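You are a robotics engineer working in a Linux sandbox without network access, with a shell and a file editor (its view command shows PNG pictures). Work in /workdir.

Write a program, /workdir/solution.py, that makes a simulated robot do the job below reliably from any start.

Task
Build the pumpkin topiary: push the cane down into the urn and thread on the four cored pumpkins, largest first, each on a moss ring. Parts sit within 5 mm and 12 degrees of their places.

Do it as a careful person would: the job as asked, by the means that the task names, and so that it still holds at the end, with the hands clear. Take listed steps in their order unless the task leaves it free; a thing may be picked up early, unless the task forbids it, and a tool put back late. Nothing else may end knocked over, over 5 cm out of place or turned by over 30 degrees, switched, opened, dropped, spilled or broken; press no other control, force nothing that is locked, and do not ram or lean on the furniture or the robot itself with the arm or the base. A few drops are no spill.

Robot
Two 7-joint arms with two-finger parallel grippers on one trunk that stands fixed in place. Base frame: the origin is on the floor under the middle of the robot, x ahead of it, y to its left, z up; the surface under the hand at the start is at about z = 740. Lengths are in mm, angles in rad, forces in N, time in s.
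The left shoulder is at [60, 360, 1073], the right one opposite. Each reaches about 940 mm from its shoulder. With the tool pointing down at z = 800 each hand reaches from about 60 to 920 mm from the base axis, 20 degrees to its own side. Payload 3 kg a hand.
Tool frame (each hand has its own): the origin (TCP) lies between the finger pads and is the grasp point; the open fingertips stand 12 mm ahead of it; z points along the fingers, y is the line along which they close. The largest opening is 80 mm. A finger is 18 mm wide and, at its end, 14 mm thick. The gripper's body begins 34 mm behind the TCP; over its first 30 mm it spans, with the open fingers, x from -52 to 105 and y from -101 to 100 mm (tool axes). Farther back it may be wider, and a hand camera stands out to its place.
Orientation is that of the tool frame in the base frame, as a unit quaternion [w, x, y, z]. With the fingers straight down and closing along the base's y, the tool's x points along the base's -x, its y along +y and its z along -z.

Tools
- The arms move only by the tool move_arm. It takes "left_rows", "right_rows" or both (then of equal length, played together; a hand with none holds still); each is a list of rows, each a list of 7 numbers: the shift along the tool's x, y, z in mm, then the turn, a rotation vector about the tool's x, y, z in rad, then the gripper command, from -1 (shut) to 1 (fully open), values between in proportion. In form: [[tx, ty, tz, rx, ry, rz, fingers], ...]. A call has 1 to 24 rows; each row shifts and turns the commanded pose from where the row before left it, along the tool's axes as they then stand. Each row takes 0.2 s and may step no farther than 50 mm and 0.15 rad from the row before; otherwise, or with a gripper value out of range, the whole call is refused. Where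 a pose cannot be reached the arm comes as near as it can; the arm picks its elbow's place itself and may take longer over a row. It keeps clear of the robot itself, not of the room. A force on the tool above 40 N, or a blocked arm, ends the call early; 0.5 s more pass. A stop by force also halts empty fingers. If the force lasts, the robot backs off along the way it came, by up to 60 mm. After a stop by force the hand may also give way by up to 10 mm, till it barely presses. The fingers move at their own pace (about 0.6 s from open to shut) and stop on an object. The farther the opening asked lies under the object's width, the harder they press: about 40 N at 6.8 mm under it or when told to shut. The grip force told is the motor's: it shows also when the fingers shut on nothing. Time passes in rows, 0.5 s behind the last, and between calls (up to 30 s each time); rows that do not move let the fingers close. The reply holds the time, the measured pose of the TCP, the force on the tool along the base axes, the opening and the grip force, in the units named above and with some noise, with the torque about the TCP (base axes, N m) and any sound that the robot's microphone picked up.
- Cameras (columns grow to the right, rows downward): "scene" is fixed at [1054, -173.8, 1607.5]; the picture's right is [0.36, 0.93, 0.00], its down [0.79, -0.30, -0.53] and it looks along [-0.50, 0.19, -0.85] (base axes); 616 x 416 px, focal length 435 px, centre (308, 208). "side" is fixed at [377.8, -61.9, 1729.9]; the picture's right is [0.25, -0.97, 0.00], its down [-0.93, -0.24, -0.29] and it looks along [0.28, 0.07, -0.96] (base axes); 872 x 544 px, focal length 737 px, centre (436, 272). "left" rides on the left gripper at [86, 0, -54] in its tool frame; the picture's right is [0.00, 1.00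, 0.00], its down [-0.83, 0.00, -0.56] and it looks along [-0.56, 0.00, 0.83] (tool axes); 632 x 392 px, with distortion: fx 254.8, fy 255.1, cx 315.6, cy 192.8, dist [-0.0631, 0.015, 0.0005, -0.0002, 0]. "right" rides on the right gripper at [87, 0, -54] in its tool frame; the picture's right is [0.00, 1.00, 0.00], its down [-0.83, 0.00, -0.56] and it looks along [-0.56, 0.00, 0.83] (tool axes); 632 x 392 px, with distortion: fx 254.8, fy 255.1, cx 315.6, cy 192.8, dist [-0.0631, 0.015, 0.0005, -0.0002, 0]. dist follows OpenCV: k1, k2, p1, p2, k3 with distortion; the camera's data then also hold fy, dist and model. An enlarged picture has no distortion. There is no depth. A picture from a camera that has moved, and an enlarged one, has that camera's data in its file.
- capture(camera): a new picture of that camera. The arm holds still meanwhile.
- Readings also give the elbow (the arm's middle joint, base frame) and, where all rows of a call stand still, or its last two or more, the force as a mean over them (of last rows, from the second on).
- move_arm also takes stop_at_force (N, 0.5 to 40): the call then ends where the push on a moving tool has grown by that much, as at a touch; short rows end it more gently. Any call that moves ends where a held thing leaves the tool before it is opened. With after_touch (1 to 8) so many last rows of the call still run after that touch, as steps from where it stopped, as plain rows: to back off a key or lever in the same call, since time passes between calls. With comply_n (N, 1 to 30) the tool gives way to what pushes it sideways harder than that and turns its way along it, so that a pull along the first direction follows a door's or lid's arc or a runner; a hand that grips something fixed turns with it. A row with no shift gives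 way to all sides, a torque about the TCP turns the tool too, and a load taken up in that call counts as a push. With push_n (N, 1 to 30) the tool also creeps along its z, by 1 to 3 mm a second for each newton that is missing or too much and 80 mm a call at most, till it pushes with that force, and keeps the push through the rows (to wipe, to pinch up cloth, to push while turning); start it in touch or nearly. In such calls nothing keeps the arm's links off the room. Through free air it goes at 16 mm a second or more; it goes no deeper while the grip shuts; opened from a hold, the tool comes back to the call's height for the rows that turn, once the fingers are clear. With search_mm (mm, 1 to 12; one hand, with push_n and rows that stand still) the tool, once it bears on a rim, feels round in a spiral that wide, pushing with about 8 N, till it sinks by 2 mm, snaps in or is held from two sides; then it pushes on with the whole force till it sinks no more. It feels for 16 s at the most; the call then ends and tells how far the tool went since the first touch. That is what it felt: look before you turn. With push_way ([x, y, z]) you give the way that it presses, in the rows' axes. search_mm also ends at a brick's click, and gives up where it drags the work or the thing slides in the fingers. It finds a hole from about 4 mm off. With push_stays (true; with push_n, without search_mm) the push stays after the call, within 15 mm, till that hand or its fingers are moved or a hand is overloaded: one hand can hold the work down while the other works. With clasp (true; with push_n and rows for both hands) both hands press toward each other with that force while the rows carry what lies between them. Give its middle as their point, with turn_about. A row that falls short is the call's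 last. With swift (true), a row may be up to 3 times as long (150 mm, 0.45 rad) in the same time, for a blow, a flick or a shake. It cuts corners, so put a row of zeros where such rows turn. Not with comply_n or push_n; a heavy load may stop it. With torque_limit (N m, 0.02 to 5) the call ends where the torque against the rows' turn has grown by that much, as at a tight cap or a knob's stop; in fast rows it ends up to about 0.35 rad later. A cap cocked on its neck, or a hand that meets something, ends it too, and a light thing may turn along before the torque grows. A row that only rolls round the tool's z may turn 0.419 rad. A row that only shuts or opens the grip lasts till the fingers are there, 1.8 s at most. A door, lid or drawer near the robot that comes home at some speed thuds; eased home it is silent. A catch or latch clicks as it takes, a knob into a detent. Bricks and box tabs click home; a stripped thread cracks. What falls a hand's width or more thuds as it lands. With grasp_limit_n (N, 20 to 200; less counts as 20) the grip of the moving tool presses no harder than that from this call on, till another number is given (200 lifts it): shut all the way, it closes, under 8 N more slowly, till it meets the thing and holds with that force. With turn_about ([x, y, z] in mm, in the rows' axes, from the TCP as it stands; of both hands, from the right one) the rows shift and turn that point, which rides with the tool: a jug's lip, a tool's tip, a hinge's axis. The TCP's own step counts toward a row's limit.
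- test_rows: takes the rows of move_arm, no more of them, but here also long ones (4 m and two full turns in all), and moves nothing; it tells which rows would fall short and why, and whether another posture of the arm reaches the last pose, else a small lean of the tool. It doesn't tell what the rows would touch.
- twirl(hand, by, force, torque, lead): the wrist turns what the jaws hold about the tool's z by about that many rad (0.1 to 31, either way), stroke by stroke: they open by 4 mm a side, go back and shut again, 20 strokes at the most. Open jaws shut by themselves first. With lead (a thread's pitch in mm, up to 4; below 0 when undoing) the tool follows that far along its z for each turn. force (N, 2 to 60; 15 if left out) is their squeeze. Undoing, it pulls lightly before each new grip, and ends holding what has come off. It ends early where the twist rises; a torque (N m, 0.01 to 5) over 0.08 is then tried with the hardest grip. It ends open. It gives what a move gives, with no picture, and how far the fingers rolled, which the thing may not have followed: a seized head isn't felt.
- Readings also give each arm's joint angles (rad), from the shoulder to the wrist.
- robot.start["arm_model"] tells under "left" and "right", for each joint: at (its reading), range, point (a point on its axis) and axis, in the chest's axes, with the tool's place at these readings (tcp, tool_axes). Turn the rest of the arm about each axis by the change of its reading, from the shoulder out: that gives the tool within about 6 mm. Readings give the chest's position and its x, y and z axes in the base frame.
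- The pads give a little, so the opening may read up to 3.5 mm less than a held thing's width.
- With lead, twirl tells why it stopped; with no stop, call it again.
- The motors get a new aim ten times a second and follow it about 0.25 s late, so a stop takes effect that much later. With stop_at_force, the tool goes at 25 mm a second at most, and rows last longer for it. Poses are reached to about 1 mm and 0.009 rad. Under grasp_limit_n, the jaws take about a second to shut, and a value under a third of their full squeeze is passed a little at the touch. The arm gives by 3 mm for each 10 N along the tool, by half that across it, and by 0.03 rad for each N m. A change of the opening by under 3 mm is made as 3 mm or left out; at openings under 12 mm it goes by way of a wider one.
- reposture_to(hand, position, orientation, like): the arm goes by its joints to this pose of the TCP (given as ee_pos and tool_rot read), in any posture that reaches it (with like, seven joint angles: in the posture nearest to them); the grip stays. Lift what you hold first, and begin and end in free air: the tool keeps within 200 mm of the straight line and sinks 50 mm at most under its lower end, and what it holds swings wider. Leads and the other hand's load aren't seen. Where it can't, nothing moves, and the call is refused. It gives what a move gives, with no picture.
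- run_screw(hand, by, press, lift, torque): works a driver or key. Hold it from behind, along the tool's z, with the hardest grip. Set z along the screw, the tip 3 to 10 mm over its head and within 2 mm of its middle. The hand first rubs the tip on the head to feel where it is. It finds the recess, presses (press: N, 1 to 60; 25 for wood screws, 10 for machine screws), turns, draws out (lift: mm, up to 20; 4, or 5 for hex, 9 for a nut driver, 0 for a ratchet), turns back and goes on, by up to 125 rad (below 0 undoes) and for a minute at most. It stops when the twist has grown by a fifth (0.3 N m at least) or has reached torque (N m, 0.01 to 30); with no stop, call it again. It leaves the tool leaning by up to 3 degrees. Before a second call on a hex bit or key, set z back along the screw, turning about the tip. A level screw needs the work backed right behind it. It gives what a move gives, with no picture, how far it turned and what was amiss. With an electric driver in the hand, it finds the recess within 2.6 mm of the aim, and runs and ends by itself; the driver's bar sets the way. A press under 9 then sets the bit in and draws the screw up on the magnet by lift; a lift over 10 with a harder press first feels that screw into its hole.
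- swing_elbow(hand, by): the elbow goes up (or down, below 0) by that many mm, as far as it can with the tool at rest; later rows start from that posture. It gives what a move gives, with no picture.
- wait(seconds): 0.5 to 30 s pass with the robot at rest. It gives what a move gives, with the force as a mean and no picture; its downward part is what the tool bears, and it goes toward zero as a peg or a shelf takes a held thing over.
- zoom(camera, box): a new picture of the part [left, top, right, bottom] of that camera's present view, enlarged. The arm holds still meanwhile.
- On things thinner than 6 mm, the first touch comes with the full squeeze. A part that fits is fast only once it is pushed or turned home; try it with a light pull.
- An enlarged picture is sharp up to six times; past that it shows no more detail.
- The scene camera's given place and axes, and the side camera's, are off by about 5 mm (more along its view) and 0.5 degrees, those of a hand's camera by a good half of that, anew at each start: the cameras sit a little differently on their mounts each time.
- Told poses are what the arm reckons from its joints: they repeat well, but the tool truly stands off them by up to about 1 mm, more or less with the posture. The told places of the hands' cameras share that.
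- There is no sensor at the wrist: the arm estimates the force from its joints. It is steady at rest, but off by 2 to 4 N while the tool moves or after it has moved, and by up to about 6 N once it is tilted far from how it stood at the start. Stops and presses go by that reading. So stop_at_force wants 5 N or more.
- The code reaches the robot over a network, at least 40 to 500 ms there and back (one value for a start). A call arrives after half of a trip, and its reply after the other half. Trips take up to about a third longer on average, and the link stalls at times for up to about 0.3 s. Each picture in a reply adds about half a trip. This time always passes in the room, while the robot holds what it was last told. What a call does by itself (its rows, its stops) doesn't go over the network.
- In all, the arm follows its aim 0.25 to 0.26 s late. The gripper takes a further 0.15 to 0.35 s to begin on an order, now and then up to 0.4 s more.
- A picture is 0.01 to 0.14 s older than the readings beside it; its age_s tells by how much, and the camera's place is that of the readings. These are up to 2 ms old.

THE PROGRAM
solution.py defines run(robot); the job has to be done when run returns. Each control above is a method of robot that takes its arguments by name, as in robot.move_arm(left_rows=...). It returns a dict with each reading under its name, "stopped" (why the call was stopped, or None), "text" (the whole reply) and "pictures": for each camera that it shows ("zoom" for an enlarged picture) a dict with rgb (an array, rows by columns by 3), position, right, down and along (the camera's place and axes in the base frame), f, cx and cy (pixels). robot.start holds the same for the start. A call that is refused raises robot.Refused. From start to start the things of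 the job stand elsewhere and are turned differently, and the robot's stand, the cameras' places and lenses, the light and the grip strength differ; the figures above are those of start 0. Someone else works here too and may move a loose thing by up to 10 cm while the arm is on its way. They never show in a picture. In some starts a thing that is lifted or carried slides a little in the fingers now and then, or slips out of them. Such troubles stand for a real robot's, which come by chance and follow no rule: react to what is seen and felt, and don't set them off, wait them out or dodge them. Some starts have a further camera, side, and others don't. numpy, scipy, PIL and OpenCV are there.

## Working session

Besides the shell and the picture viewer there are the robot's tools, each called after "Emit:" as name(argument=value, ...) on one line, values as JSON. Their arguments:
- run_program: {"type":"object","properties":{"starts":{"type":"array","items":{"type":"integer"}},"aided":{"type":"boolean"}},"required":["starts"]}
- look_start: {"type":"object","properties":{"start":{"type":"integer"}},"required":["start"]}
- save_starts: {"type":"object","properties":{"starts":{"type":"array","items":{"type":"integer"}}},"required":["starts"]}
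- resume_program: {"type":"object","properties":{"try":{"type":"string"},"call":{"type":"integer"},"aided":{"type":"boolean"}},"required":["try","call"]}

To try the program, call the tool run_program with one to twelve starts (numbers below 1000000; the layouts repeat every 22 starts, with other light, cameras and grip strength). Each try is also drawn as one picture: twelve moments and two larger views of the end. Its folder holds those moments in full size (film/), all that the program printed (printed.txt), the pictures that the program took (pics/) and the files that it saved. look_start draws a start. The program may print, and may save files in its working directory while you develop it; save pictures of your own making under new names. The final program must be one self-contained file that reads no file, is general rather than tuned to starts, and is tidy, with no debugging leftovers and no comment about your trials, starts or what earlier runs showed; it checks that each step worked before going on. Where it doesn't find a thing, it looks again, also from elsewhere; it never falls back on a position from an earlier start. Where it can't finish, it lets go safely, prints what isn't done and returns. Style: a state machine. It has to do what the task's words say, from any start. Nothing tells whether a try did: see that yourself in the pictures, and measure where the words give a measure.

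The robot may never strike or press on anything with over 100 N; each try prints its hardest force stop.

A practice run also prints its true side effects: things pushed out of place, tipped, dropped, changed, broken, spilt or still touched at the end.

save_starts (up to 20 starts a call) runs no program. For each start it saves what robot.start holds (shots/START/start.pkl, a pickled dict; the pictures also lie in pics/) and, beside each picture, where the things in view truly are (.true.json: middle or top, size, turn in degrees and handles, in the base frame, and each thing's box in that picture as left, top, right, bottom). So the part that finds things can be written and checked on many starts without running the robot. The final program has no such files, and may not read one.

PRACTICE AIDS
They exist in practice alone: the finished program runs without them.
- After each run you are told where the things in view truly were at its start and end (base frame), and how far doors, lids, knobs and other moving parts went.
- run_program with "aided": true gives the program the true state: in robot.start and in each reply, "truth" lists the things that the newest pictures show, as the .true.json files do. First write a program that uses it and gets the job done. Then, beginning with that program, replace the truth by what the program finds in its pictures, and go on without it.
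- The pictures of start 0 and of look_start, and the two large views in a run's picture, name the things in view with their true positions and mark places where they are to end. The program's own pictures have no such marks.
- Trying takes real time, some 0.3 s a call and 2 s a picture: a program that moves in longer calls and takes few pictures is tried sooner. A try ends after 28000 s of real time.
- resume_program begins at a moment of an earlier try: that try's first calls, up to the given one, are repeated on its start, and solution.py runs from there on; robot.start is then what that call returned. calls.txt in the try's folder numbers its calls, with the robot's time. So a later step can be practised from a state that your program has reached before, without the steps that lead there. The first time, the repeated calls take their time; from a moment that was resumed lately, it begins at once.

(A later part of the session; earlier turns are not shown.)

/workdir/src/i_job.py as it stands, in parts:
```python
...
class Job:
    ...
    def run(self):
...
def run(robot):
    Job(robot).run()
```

Emit:
run_program(starts=[1000,1001,1002,1003,1004,1005,1006,1007,1008,1009,1010,1011])

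```text
start 1000: the program ran to its end; ended at 877 s after 536 calls; force stops 0; side effects: none; picture: runs/029_start1000/film.png
truly, at the start (base frame, mm): iron urn middle [739.0, 90.0, 782.0], turned -91.0 degrees; moss ring middle [743.0, 194.0, 759.0], turned -115.0 degrees; large cored pumpkin middle [732.0, -105.0, 771.0], turned -177.0 degrees; moss ring middle [749.0, 294.0, 759.0], turned 109.0 degrees; medium cored pumpkin middle [851.0, 257.0, 763.0], turned -129.0 degrees; moss ring middle [582.0, -79.0, 759.0], turned -1.0 degrees; small cored pumpkin middle [576.0, 283.0, 767.0], turned 117.0 degrees; moss ring middle [724.0, -4.0, 759.0], turned 153.0 degrees; stemmed cored pumpkin middle [818.0, -108.0, 771.0], turned 86.0 degrees; garden cane middle [599.0, 94.0, 768.0], turned 176.0 degrees; folded blue t-shirt middle [763.0, -313.0, 771.0], turned -89.0 degrees; folded blue t-shirt middle [761.0, -310.0, 750.0], turned -91.0 degrees; topiary board middle [699.0, 91.0, 754.0], turned -91.0 degrees
truly, at the end (base frame, mm): iron urn middle [739.0, 90.0, 782.0], turned -91.0 degrees; moss ring middle [739.0, 91.0, 815.0], turned -174.0 degrees; large cored pumpkin middle [738.0, 90.0, 842.0], turned -142.0 degrees; moss ring middle [740.0, 92.0, 919.0], turned -18.0 degrees; medium cored pumpkin middle [740.0, 91.0, 894.0], turned 109.0 degrees; moss ring middle [739.0, 89.0, 965.0], turned -22.0 degrees; small cored pumpkin middle [740.0, 91.0, 942.0], turned 136.0 degrees; moss ring middle [740.0, 92.0, 869.0], turned 147.0 degrees; stemmed cored pumpkin middle [739.0, 90.0, 991.0], turned 116.0 degrees; garden cane middle [739.0, 91.0, 879.0], turned -55.0 degrees
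aim_part: the left hand lost what it held
aim_part: the small pumpkin has tipped in the fingers
approach_part: the stemmed pumpkin is no longer where it was
The topiary is built.

start 1001: the program ran to its end; ended at 1128 s after 670 calls; force stops 0; side effects: none; picture: runs/029_start1001/film.png
truly, at the start (base frame, mm): iron urn middle [729.0, 96.0, 782.0], turned -49.0 degrees; moss ring middle [672.0, 223.0, 759.0], turned -165.0 degrees; large cored pumpkin middle [690.0, -140.0, 771.0], turned 139.0 degrees; moss ring middle [590.0, 273.0, 759.0], turned -105.0 degrees; medium cored pumpkin middle [822.0, 242.0, 769.0], turned -85.0 degrees; moss ring middle [572.0, 38.0, 756.0], turned 90.0 degrees; small cored pumpkin middle [749.0, 336.0, 767.0], turned -18.0 degrees; moss ring middle [861.0, -117.0, 755.0], turned 124.0 degrees; stemmed cored pumpkin middle [725.0, -28.0, 771.0], turned -133.0 degrees; garden cane middle [615.0, 90.0, 768.0], turned -176.0 degrees; folded blue t-shirt middle [763.0, -313.0, 771.0], turned -89.0 degrees; folded blue t-shirt middle [761.0, -310.0, 750.0], turned -91.0 degrees; topiary board middle [715.0, 90.0, 754.0], turned -90.0 degrees
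truly, at the end (base frame, mm): iron urn middle [729.0, 96.0, 782.0], turned -49.0 degrees; moss ring middle [728.0, 97.0, 815.0], turned 166.0 degrees; large cored pumpkin middle [729.0, 96.0, 842.0], turned 159.0 degrees; moss ring middle [729.0, 97.0, 869.0], turned -177.0 degrees; medium cored pumpkin middle [729.0, 96.0, 894.0], turned -148.0 degrees; moss ring middle [729.0, 94.0, 965.0], turned 87.0 degrees; small cored pumpkin middle [728.0, 95.0, 942.0], turned -72.0 degrees; moss ring middle [729.0, 95.0, 919.0], turned -139.0 degrees; stemmed cored pumpkin middle [729.0, 95.0, 991.0], turned -128.0 degrees; garden cane middle [729.0, 96.0, 879.0], turned -58.0 degrees
aim_part: the left hand lost what it held
aim_part: the left hand lost what it held
approach_part: the moss ring is no longer where it was
aim_part: the right hand lost what it held
The topiary is built.

start 1002: the program ran to its end; ended at 771 s after 422 calls; force stops 0; side effects: none; picture: runs/029_start1002/film.png
truly, at the start (base frame, mm): iron urn middle [754.0, -19.0, 782.0], turned -91.0 degrees; moss ring middle [682.0, 82.0, 759.0], turned -99.0 degrees; large cored pumpkin middle [723.0, -227.0, 771.0], turned 74.0 degrees; moss ring middle [831.0, 192.0, 759.0], turned 101.0 degrees; medium cored pumpkin middle [823.0, 93.0, 769.0], turned -151.0 degrees; moss ring middle [595.0, 174.0, 759.0], turned -51.0 degrees; small cored pumpkin middle [755.0, 236.0, 767.0], turned -155.0 degrees; moss ring middle [611.0, -232.0, 759.0], turned -141.0 degrees; stemmed cored pumpkin middle [823.0, -115.0, 771.0], turned -169.0 degrees; garden cane middle [614.0, -18.0, 768.0], turned 179.0 degrees; folded blue t-shirt middle [763.0, -413.0, 771.0], turned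 -89.0 degrees; folded blue t-shirt middle [761.0, -410.0, 750.0], turned -91.0 degrees; topiary board middle [714.0, -19.0, 754.0], turned -91.0 degrees
truly, at the end (base frame, mm): iron urn middle [754.0, -19.0, 782.0], turned -91.0 degrees; moss ring middle [753.0, -18.0, 815.0], turned -141.0 degrees; large cored pumpkin middle [755.0, -19.0, 842.0], turned 124.0 degrees; moss ring middle [755.0, -18.0, 919.0], turned -9.0 degrees; medium cored pumpkin middle [754.0, -18.0, 894.0], turned 106.0 degrees; moss ring middle [755.0, -17.0, 869.0], turned 130.0 degrees; small cored pumpkin middle [753.0, -18.0, 942.0], turned 76.0 degrees; moss ring middle [754.0, -20.0, 965.0], turned 41.0 degrees; stemmed cored pumpkin middle [754.0, -19.0, 991.0], turned -122.0 degrees; garden cane middle [754.0, -19.0, 879.0], turned 51.0 degrees
aim_part: the left hand lost what it held
The topiary is built.

start 1003: the program ran to its end; ended at 712 s after 433 calls; force stops 0; side effects: none; picture: runs/029_start1003/film.png
truly, at the start (base frame, mm): iron urn middle [792.0, -134.0, 782.0], turned -160.0 degrees; moss ring middle [590.0, 208.0, 756.0], turned 93.0 degrees; large cored pumpkin middle [769.0, -286.0, 771.0], turned -157.0 degrees; moss ring middle [681.0, -158.0, 759.0], turned 118.0 degrees; medium cored pumpkin middle [836.0, 174.0, 769.0], turned -150.0 degrees; moss ring middle [611.0, -262.0, 759.0], turned -176.0 degrees; small cored pumpkin middle [671.0, -5.0, 767.0], turned 90.0 degrees; moss ring middle [670.0, -265.0, 759.0], turned -90.0 degrees; stemmed cored pumpkin middle [782.0, 35.0, 771.0], turned 10.0 degrees; garden cane middle [615.0, -60.0, 768.0], turned 166.0 degrees; topiary board middle [715.0, -60.0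, 754.0], turned -90.0 degrees; index card middle [836.0, 590.0, 881.0], turned -90.0 degrees
truly, at the end (base frame, mm): iron urn middle [792.0, -134.0, 782.0], turned -160.0 degrees; moss ring middle [792.0, -135.0, 965.0], turned -122.0 degrees; large cored pumpkin middle [793.0, -135.0, 842.0], turned -97.0 degrees; moss ring middle [793.0, -135.0, 815.0], turned 137.0 degrees; medium cored pumpkin middle [793.0, -134.0, 894.0], turned -131.0 degrees; moss ring middle [793.0, -135.0, 919.0], turned 0.0 degrees; small cored pumpkin middle [792.0, -135.0, 942.0], turned 172.0 degrees; moss ring middle [793.0, -134.0, 869.0], turned -137.0 degrees; stemmed cored pumpkin middle [792.0, -134.0, 991.0], turned 109.0 degrees; garden cane middle [792.0, -134.0, 879.0], turned 72.0 degrees
The topiary is built.

start 1004: the program ran to its end; ended at 718 s after 397 calls; force stops 0; side effects: none; picture: runs/029_start1004/film.png
truly, at the start (base frame, mm): iron urn middle [747.0, 111.0, 782.0], turned -91.0 degrees; moss ring middle [797.0, 359.0, 759.0], turned 102.0 degrees; large cored pumpkin middle [853.0, -90.0, 766.0], turned -94.0 degrees; moss ring middle [652.0, 281.0, 759.0], turned -23.0 degrees; medium cored pumpkin middle [778.0, 209.0, 769.0], turned -81.0 degrees; moss ring middle [601.0, -37.0, 759.0], turned 165.0 degrees; small cored pumpkin middle [579.0, 305.0, 767.0], turned -18.0 degrees; moss ring middle [593.0, -101.0, 759.0], turned 7.0 degrees; stemmed cored pumpkin middle [732.0, 21.0, 771.0], turned -147.0 degrees; garden cane middle [607.0, 113.0, 768.0], turned -180.0 degrees; folded blue t-shirt middle [763.0, -313.0, 771.0], turned -89.0 degrees; folded blue t-shirt middle [761.0, -310.0, 750.0], turned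 -91.0 degrees; topiary board middle [707.0, 112.0, 754.0], turned -91.0 degrees
truly, at the end (base frame, mm): iron urn middle [747.0, 111.0, 782.0], turned -91.0 degrees; moss ring middle [748.0, 112.0, 919.0], turned -28.0 degrees; large cored pumpkin middle [747.0, 111.0, 842.0], turned -29.0 degrees; moss ring middle [747.0, 112.0, 815.0], turned 170.0 degrees; medium cored pumpkin middle [747.0, 112.0, 894.0], turned -124.0 degrees; moss ring middle [748.0, 110.0, 869.0], turned 126.0 degrees; small cored pumpkin middle [747.0, 111.0, 942.0], turned 68.0 degrees; moss ring middle [748.0, 110.0, 965.0], turned -10.0 degrees; stemmed cored pumpkin middle [748.0, 110.0, 991.0], turned -122.0 degrees; garden cane middle [747.0, 111.0, 879.0], turned -57.0 degrees
The topiary is built.

start 1005: the program ran to its end; ended at 742 s after 398 calls; force stops 0; side effects: none; picture: runs/029_start1005/film.png
truly, at the start (base frame, mm): iron urn middle [748.0, 107.0, 782.0], turned -86.0 degrees; moss ring middle [585.0, 274.0, 759.0], turned 3.0 degrees; large cored pumpkin middle [871.0, -76.0, 765.0], turned 101.0 degrees; moss ring middle [644.0, 217.0, 759.0], turned -167.0 degrees; medium cored pumpkin middle [774.0, 3.0, 769.0], turned -119.0 degrees; moss ring middle [751.0, 205.0, 759.0], turned -25.0 degrees; small cored pumpkin middle [774.0, 324.0, 767.0], turned -61.0 degrees; moss ring middle [764.0, -126.0, 759.0], turned 30.0 degrees; stemmed cored pumpkin middle [642.0, -114.0, 771.0], turned -161.0 degrees; garden cane middle [608.0, 98.0, 768.0], turned -178.0 degrees; folded blue t-shirt middle [763.0, -313.0, 771.0], turned -89.0 degrees; topiary board middle [708.0, 105.0, 754.0], turned -86.0 degrees; folded blue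 t-shirt middle [761.0, -310.0, 750.0], turned -91.0 degrees
truly, at the end (base frame, mm): iron urn middle [748.0, 107.0, 782.0], turned -86.0 degrees; moss ring middle [748.0, 108.0, 919.0], turned 91.0 degrees; large cored pumpkin middle [748.0, 107.0, 842.0], turned -148.0 degrees; moss ring middle [749.0, 107.0, 869.0], turned -178.0 degrees; medium cored pumpkin middle [748.0, 106.0, 894.0], turned -91.0 degrees; moss ring middle [748.0, 108.0, 815.0], turned -67.0 degrees; small cored pumpkin middle [748.0, 106.0, 942.0], turned 171.0 degrees; moss ring middle [748.0, 105.0, 965.0], turned 125.0 degrees; stemmed cored pumpkin middle [747.0, 106.0, 991.0], turned -159.0 degrees; garden cane middle [748.0, 107.0, 879.0], turned -57.0 degrees
The topiary is built.

start 1006: the program ran to its end; ended at 720 s after 420 calls; force stops 0; side effects: none; picture: runs/029_start1006/film.png
truly, at the start (base frame, mm): iron urn middle [712.0, -19.0, 782.0], turned 68.0 degrees; moss ring middle [577.0, 289.0, 759.0], turned -14.0 degrees; large cored pumpkin middle [854.0, -126.0, 771.0], turned 158.0 degrees; moss ring middle [663.0, 164.0, 759.0], turned 4.0 degrees; medium cored pumpkin middle [749.0, 253.0, 769.0], turned 132.0 degrees; moss ring middle [820.0, 8.0, 759.0], turned -91.0 degrees; small cored pumpkin middle [812.0, 349.0, 767.0], turned 112.0 degrees; moss ring middle [692.0, -144.0, 759.0], turned 23.0 degrees; stemmed cored pumpkin middle [600.0, -77.0, 771.0], turned 13.0 degrees; garden cane middle [612.0, 87.0, 768.0], turned 97.0 degrees; folded blue t-shirt middle [763.0, -313.0, 771.0], turned -89.0 degrees; folded blue t-shirt middle [761.0, -310.0, 750.0], turned -91.0 degrees; topiary board middle [712.0, 92.0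, 754.0], turned -87.0 degrees
truly, at the end (base frame, mm): iron urn middle [712.0, -19.0, 782.0], turned 68.0 degrees; moss ring middle [712.0, -18.0, 965.0], turned 65.0 degrees; large cored pumpkin middle [713.0, -19.0, 842.0], turned -141.0 degrees; moss ring middle [713.0, -18.0, 919.0], turned -148.0 degrees; medium cored pumpkin middle [712.0, -18.0, 894.0], turned 1.0 degrees; moss ring middle [711.0, -18.0, 815.0], turned -162.0 degrees; small cored pumpkin middle [712.0, -19.0, 942.0], turned -27.0 degrees; moss ring middle [712.0, -20.0, 869.0], turned 6.0 degrees; stemmed cored pumpkin middle [711.0, -18.0, 991.0], turned 33.0 degrees; garden cane middle [712.0, -19.0, 879.0], turned 74.0 degrees
The topiary is built.

start 1007: the program ran to its end; ended at 632 s after 374 calls; force stops 0; side effects: none; picture: runs/029_start1007/film.png
truly, at the start (base frame, mm): iron urn middle [735.0, 162.0, 782.0], turned -88.0 degrees; moss ring middle [576.0, 310.0, 759.0], turned -157.0 degrees; large cored pumpkin middle [811.0, -59.0, 771.0], turned 0.0 degrees; moss ring middle [754.0, 46.0, 759.0], turned -72.0 degrees; medium cored pumpkin middle [732.0, 390.0, 769.0], turned 179.0 degrees; moss ring middle [679.0, 35.0, 759.0], turned -88.0 degrees; small cored pumpkin middle [809.0, 399.0, 767.0], turned 162.0 degrees; moss ring middle [650.0, 113.0, 759.0], turned -179.0 degrees; stemmed cored pumpkin middle [613.0, -66.0, 771.0], turned 56.0 degrees; garden cane middle [595.0, 157.0, 768.0], turned -179.0 degrees; topiary board middle [695.0, 161.0, 754.0], turned -88.0 degrees
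truly, at the end (base frame, mm): iron urn middle [735.0, 162.0, 782.0], turned -88.0 degrees; moss ring middle [734.0, 163.0, 965.0], turned 9.0 degrees; large cored pumpkin middle [735.0, 162.0, 842.0], turned 36.0 degrees; moss ring middle [734.0, 162.0, 869.0], turned 141.0 degrees; medium cored pumpkin middle [735.0, 162.0, 894.0], turned 36.0 degrees; moss ring middle [735.0, 164.0, 919.0], turned 156.0 degrees; small cored pumpkin middle [734.0, 162.0, 942.0], turned 36.0 degrees; moss ring middle [735.0, 162.0, 815.0], turned 32.0 degrees; stemmed cored pumpkin middle [735.0, 162.0, 991.0], turned 176.0 degrees; garden cane middle [735.0, 162.0, 879.0], turned -56.0 degrees; folded blue t-shirt middle [763.0, -263.0, 771.0], turned -89.0 degrees; folded blue t-shirt middle [761.0, -260.0, 750.0], turned -91.0 degrees
The topiary is built.

start 1008: the program ran to its end; ended at 844 s after 477 calls; force stops 0; side effects: none; picture: runs/029_start1008/film.png
truly, at the start (base frame, mm): iron urn middle [761.0, -152.0, 782.0], turned -179.0 degrees; moss ring middle [765.0, 212.0, 755.0], turned -2.0 degrees; large cored pumpkin middle [717.0, -44.0, 771.0], turned 164.0 degrees; moss ring middle [670.0, -133.0, 759.0], turned -176.0 degrees; medium cored pumpkin middle [782.0, 118.0, 769.0], turned -103.0 degrees; moss ring middle [861.0, -259.0, 755.0], turned 91.0 degrees; small cored pumpkin middle [669.0, 260.0, 756.0], turned -43.0 degrees; moss ring middle [575.0, -228.0, 757.0], turned -103.0 degrees; stemmed cored pumpkin middle [702.0, 35.0, 771.0], turned -171.0 degrees; garden cane middle [615.0, -60.0, 768.0], turned 155.0 degrees; topiary board middle [715.0, -60.0, 754.0], turned -90.0 degrees; folded blue t-shirt middle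 [763.0, -463.0, 771.0], turned -89.0 degrees; folded blue t-shirt middle [761.0, -460.0, 750.0], turned -91.0 degrees
truly, at the end (base frame, mm): iron urn middle [761.0, -152.0, 782.0], turned -179.0 degrees; moss ring middle [761.0, -153.0, 815.0], turned -47.0 degrees; large cored pumpkin middle [760.0, -153.0, 842.0], turned -65.0 degrees; moss ring middle [761.0, -153.0, 869.0], turned -43.0 degrees; medium cored pumpkin middle [761.0, -153.0, 894.0], turned 160.0 degrees; moss ring middle [761.0, -153.0, 965.0], turned 121.0 degrees; small cored pumpkin middle [762.0, -152.0, 942.0], turned 145.0 degrees; moss ring middle [762.0, -154.0, 919.0], turned 79.0 degrees; stemmed cored pumpkin middle [761.0, -151.0, 991.0], turned 160.0 degrees; garden cane middle [761.0, -152.0, 879.0], turned 71.0 degrees
The topiary is built.

start 1009: the program ran to its end; ended at 727 s after 446 calls; force stops 0; side effects: none; picture: runs/029_start1009/film.png
truly, at the start (base frame, mm): iron urn middle [735.0, -50.0, 782.0], turned -92.0 degrees; moss ring middle [798.0, 199.0, 759.0], turned -14.0 degrees; large cored pumpkin middle [747.0, -250.0, 771.0], turned -92.0 degrees; moss ring middle [571.0, 127.0, 759.0], turned 122.0 degrees; medium cored pumpkin middle [661.0, -168.0, 769.0], turned 164.0 degrees; moss ring middle [579.0, -198.0, 759.0], turned 90.0 degrees; small cored pumpkin middle [726.0, 184.0, 767.0], turned 133.0 degrees; moss ring middle [615.0, -275.0, 759.0], turned -109.0 degrees; stemmed cored pumpkin middle [644.0, -80.0, 771.0], turned -24.0 degrees; garden cane middle [596.0, -44.0, 768.0], turned 174.0 degrees; topiary board middle [695.0, -48.0, 754.0], turned -92.0 degrees; folded blue t-shirt middle [763.0,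 -463.0, 771.0], turned -89.0 degrees; folded blue t-shirt middle [761.0, -460.0, 750.0], turned -91.0 degrees
truly, at the end (base frame, mm): iron urn middle [735.0, -50.0, 782.0], turned -92.0 degrees; moss ring middle [736.0, -49.0, 965.0], turned -143.0 degrees; large cored pumpkin middle [735.0, -50.0, 842.0], turned -27.0 degrees; moss ring middle [737.0, -50.0, 869.0], turned 125.0 degrees; medium cored pumpkin middle [736.0, -50.0, 894.0], turned -169.0 degrees; moss ring middle [737.0, -50.0, 815.0], turned -109.0 degrees; small cored pumpkin middle [737.0, -50.0, 942.0], turned -7.0 degrees; moss ring middle [737.0, -51.0, 919.0], turned -76.0 degrees; stemmed cored pumpkin middle [737.0, -50.0, 991.0], turned 115.0 degrees; garden cane middle [736.0, -50.0, 879.0], turned 55.0 degrees
approach_part: the moss ring is no longer where it was
The topiary is built.

start 1010: the program ran to its end; ended at 1000 s after 605 calls; force stops 0; side effects: none; picture: runs/029_start1010/film.png
truly, at the start (base frame, mm): iron urn middle [691.0, -92.0, 782.0], turned 92.0 degrees; moss ring middle [774.0, 184.0, 759.0], turned 2.0 degrees; large cored pumpkin middle [757.0, -292.0, 771.0], turned -32.0 degrees; moss ring middle [568.0, 93.0, 757.0], turned -138.0 degrees; medium cored pumpkin middle [722.0, 48.0, 769.0], turned -126.0 degrees; moss ring middle [593.0, -249.0, 759.0], turned 48.0 degrees; small cored pumpkin middle [645.0, 217.0, 758.0], turned -62.0 degrees; moss ring middle [793.0, -56.0, 759.0], turned 63.0 degrees; stemmed cored pumpkin middle [799.0, 60.0, 771.0], turned -15.0 degrees; garden cane middle [612.0, -62.0, 768.0], turned 29.0 degrees; folded blue t-shirt middle [763.0, -463.0, 771.0], turned -89.0 degrees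; folded blue t-shirt middle [761.0, -460.0, 750.0], turned -91.0 degrees
truly, at the end (base frame, mm): iron urn middle [691.0, -92.0, 782.0], turned 92.0 degrees; moss ring middle [693.0, -91.0, 919.0], turned -131.0 degrees; large cored pumpkin middle [692.0, -92.0, 842.0], turned 33.0 degrees; moss ring middle [692.0, -91.0, 965.0], turned 44.0 degrees; medium cored pumpkin middle [691.0, -92.0, 894.0], turned -51.0 degrees; moss ring middle [691.0, -92.0, 869.0], turned 49.0 degrees; small cored pumpkin middle [692.0, -91.0, 942.0], turned -166.0 degrees; moss ring middle [690.0, -93.0, 815.0], turned 143.0 degrees; stemmed cored pumpkin middle [692.0, -92.0, 991.0], turned -79.0 degrees; garden cane middle [692.0, -92.0, 879.0], turned 55.0 degrees
approach_part: the medium pumpkin is no longer where it was
aim_part: the left hand lost what it held
The topiary is built.

start 1011: the program ran to its end; ended at 887 s after 422 calls; force stops 0; side effects: none; picture: runs/029_start1011/film.png
truly, at the start (base frame, mm): iron urn middle [791.0, -65.0, 782.0], turned -88.0 degrees; moss ring middle [733.0, 192.0, 759.0], turned 104.0 degrees; large cored pumpkin middle [759.0, -225.0, 771.0], turned 166.0 degrees; moss ring middle [573.0, 182.0, 759.0], turned -169.0 degrees; medium cored pumpkin middle [817.0, 64.0, 769.0], turned 84.0 degrees; moss ring middle [691.0, 33.0, 759.0], turned -124.0 degrees; small cored pumpkin middle [831.0, 195.0, 767.0], turned 66.0 degrees; moss ring middle [639.0, -259.0, 759.0], turned -25.0 degrees; stemmed cored pumpkin middle [659.0, -111.0, 771.0], turned -83.0 degrees; garden cane middle [613.0, -55.0, 768.0], turned 179.0 degrees; folded blue t-shirt middle [763.0, -463.0, 771.0], turned -89.0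 degrees; folded blue t-shirt middle [761.0, -460.0, 750.0], turned -91.0 degrees; topiary board middle [713.0, -52.0, 754.0], turned -88.0 degrees
truly, at the end (base frame, mm): iron urn middle [791.0, -65.0, 782.0], turned -88.0 degrees; moss ring middle [790.0, -64.0, 919.0], turned 8.0 degrees; large cored pumpkin middle [791.0, -65.0, 842.0], turned -156.0 degrees; moss ring middle [791.0, -63.0, 965.0], turned -49.0 degrees; medium cored pumpkin middle [790.0, -65.0, 894.0], turned 55.0 degrees; moss ring middle [791.0, -64.0, 815.0], turned -148.0 degrees; small cored pumpkin middle [790.0, -65.0, 942.0], turned -33.0 degrees; moss ring middle [791.0, -66.0, 869.0], turned -8.0 degrees; stemmed cored pumpkin middle [791.0, -65.0, 991.0], turned 56.0 degrees; garden cane middle [791.0, -65.0, 879.0], turned 72.0 degrees
approach_part: the large pumpkin is no longer where it was
The topiary is built.
```

```bash
cd /workdir; ls runs/029_start1000/film | head -30; head -30 runs/029_start1000/calls.txt | cut -c1-200; grep -c -i thud runs/029_start*/calls.txt
```

```text
00_0s.png
01_38s.png
02_62s.png
03_110s.png
04_145s.png
05_212s.png
06_267s.png
07_378s.png
08_475s.png
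09_653s.png
10_766s.png
11_877s.png
1 2.6 s move_arm
2 4.2 s move_arm
3 4.4 s capture
4 6.4 s move_arm
5 9.2 s move_arm
6 9.4 s capture
7 12.9 s move_arm
8 15.0 s move_arm
9 15.1 s zoom
10 17.0 s move_arm
11 17.1 s zoom
12 18.9 s move_arm
13 19.0 s zoom
14 20.5 s move_arm
15 20.6 s zoom
16 23.1 s move_arm
17 23.2 s zoom
18 25.1 s move_arm
19 25.3 s zoom
20 28.0 s move_arm
21 29.5 s reposture_to
22 29.6 s zoom
23 31.3 s move_arm
24 31.4 s zoom
25 33.2 s move_arm
26 33.3 s zoom
27 35.4 s move_arm
28 35.5 s zoom
29 38.3 s move_arm
30 41.2 s move_arm
runs/029_start1000/calls.txt:0
runs/029_start1001/calls.txt:0
runs/029_start1002/calls.txt:0
runs/029_start1003/calls.txt:0
runs/029_start1004/calls.txt:0
runs/029_start1005/calls.txt:0
runs/029_start1006/calls.txt:0
runs/029_start1007/calls.txt:0
runs/029_start1008/calls.txt:0
runs/029_start1009/calls.txt:0
runs/029_start1010/calls.txt:0
runs/029_start1011/calls.txt:0
```

View /workdir/runs/029_start1001/film.png

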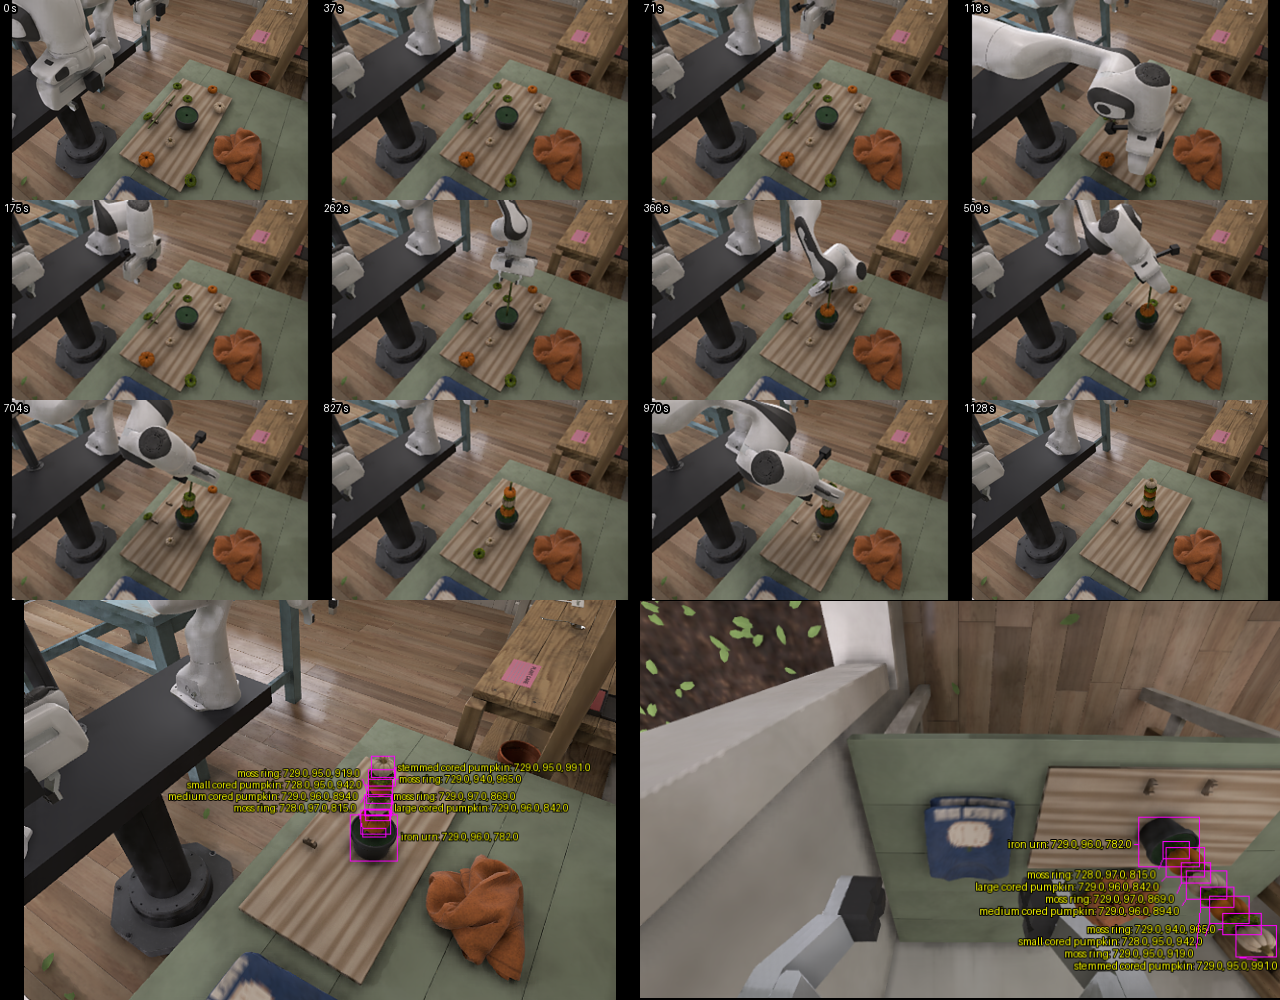

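```bash
cd /workdir && ls runs/029_start1000/pics | tail -4; cat tools/tile.py; python3 - <<'E'
import glob,subprocess
fs=[]
for d in sorted(glob.glob('runs/029_start*')):
    p=sorted(glob.glob(d+'/pics/*.png'), key=lambda f:int(f.split('/')[-1].split('_')[0]))
    fs.append(p[-1])
print(fs)
subprocess.run(['python3','tools/tile.py','view/end029.png','4','400']+fs)
E
```

```text
584_zoom.json
584_zoom.png
586_zoom.json
586_zoom.png
import sys,numpy as np,cv2,os
# usage: tile.py out cols width files...
out,cols,w=sys.argv[1],int(sys.argv[2]),int(sys.argv[3]); ims=[]
for f in sys.argv[4:]:
    im=cv2.imread(f); h=int(w*im.shape[0]/im.shape[1]); im=cv2.resize(im,(w,h),interpolation=cv2.INTER_AREA)
    cv2.putText(im,os.path.basename(f)[:-4],(3,14),0,0.5,(0,255,255),1); ims.append(im)
H=max(i.shape[0] for i in ims)
ims=[np.pad(i,((0,H-i.shape[0]),(0,0),(0,0))) for i in ims]
while len(ims)%cols: ims.append(np.zeros_like(ims[0]))
cv2.imwrite(out,np.vstack([np.hstack(ims[i:i+cols]) for i in range(0,len(ims),cols)]))
['runs/029_start1000/pics/586_zoom.png', 'runs/029_start1001/pics/725_zoom.png', 'runs/029_start1002/pics/472_zoom.png', 'runs/029_start1003/pics/480_zoom.png', 'runs/029_start1004/pics/444_zoom.png', 'runs/029_start1005/pics/445_zoom.png', 'runs/029_start1006/pics/467_zoom.png', 'runs/029_start1007/pics/417_zoom.png', 'runs/029_start1008/pics/528_zoom.png', 'runs/029_start1009/pics/494_zoom.png', 'runs/029_start1010/pics/659_zoom.png', 'runs/029_start1011/pics/474_zoom.png']
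```

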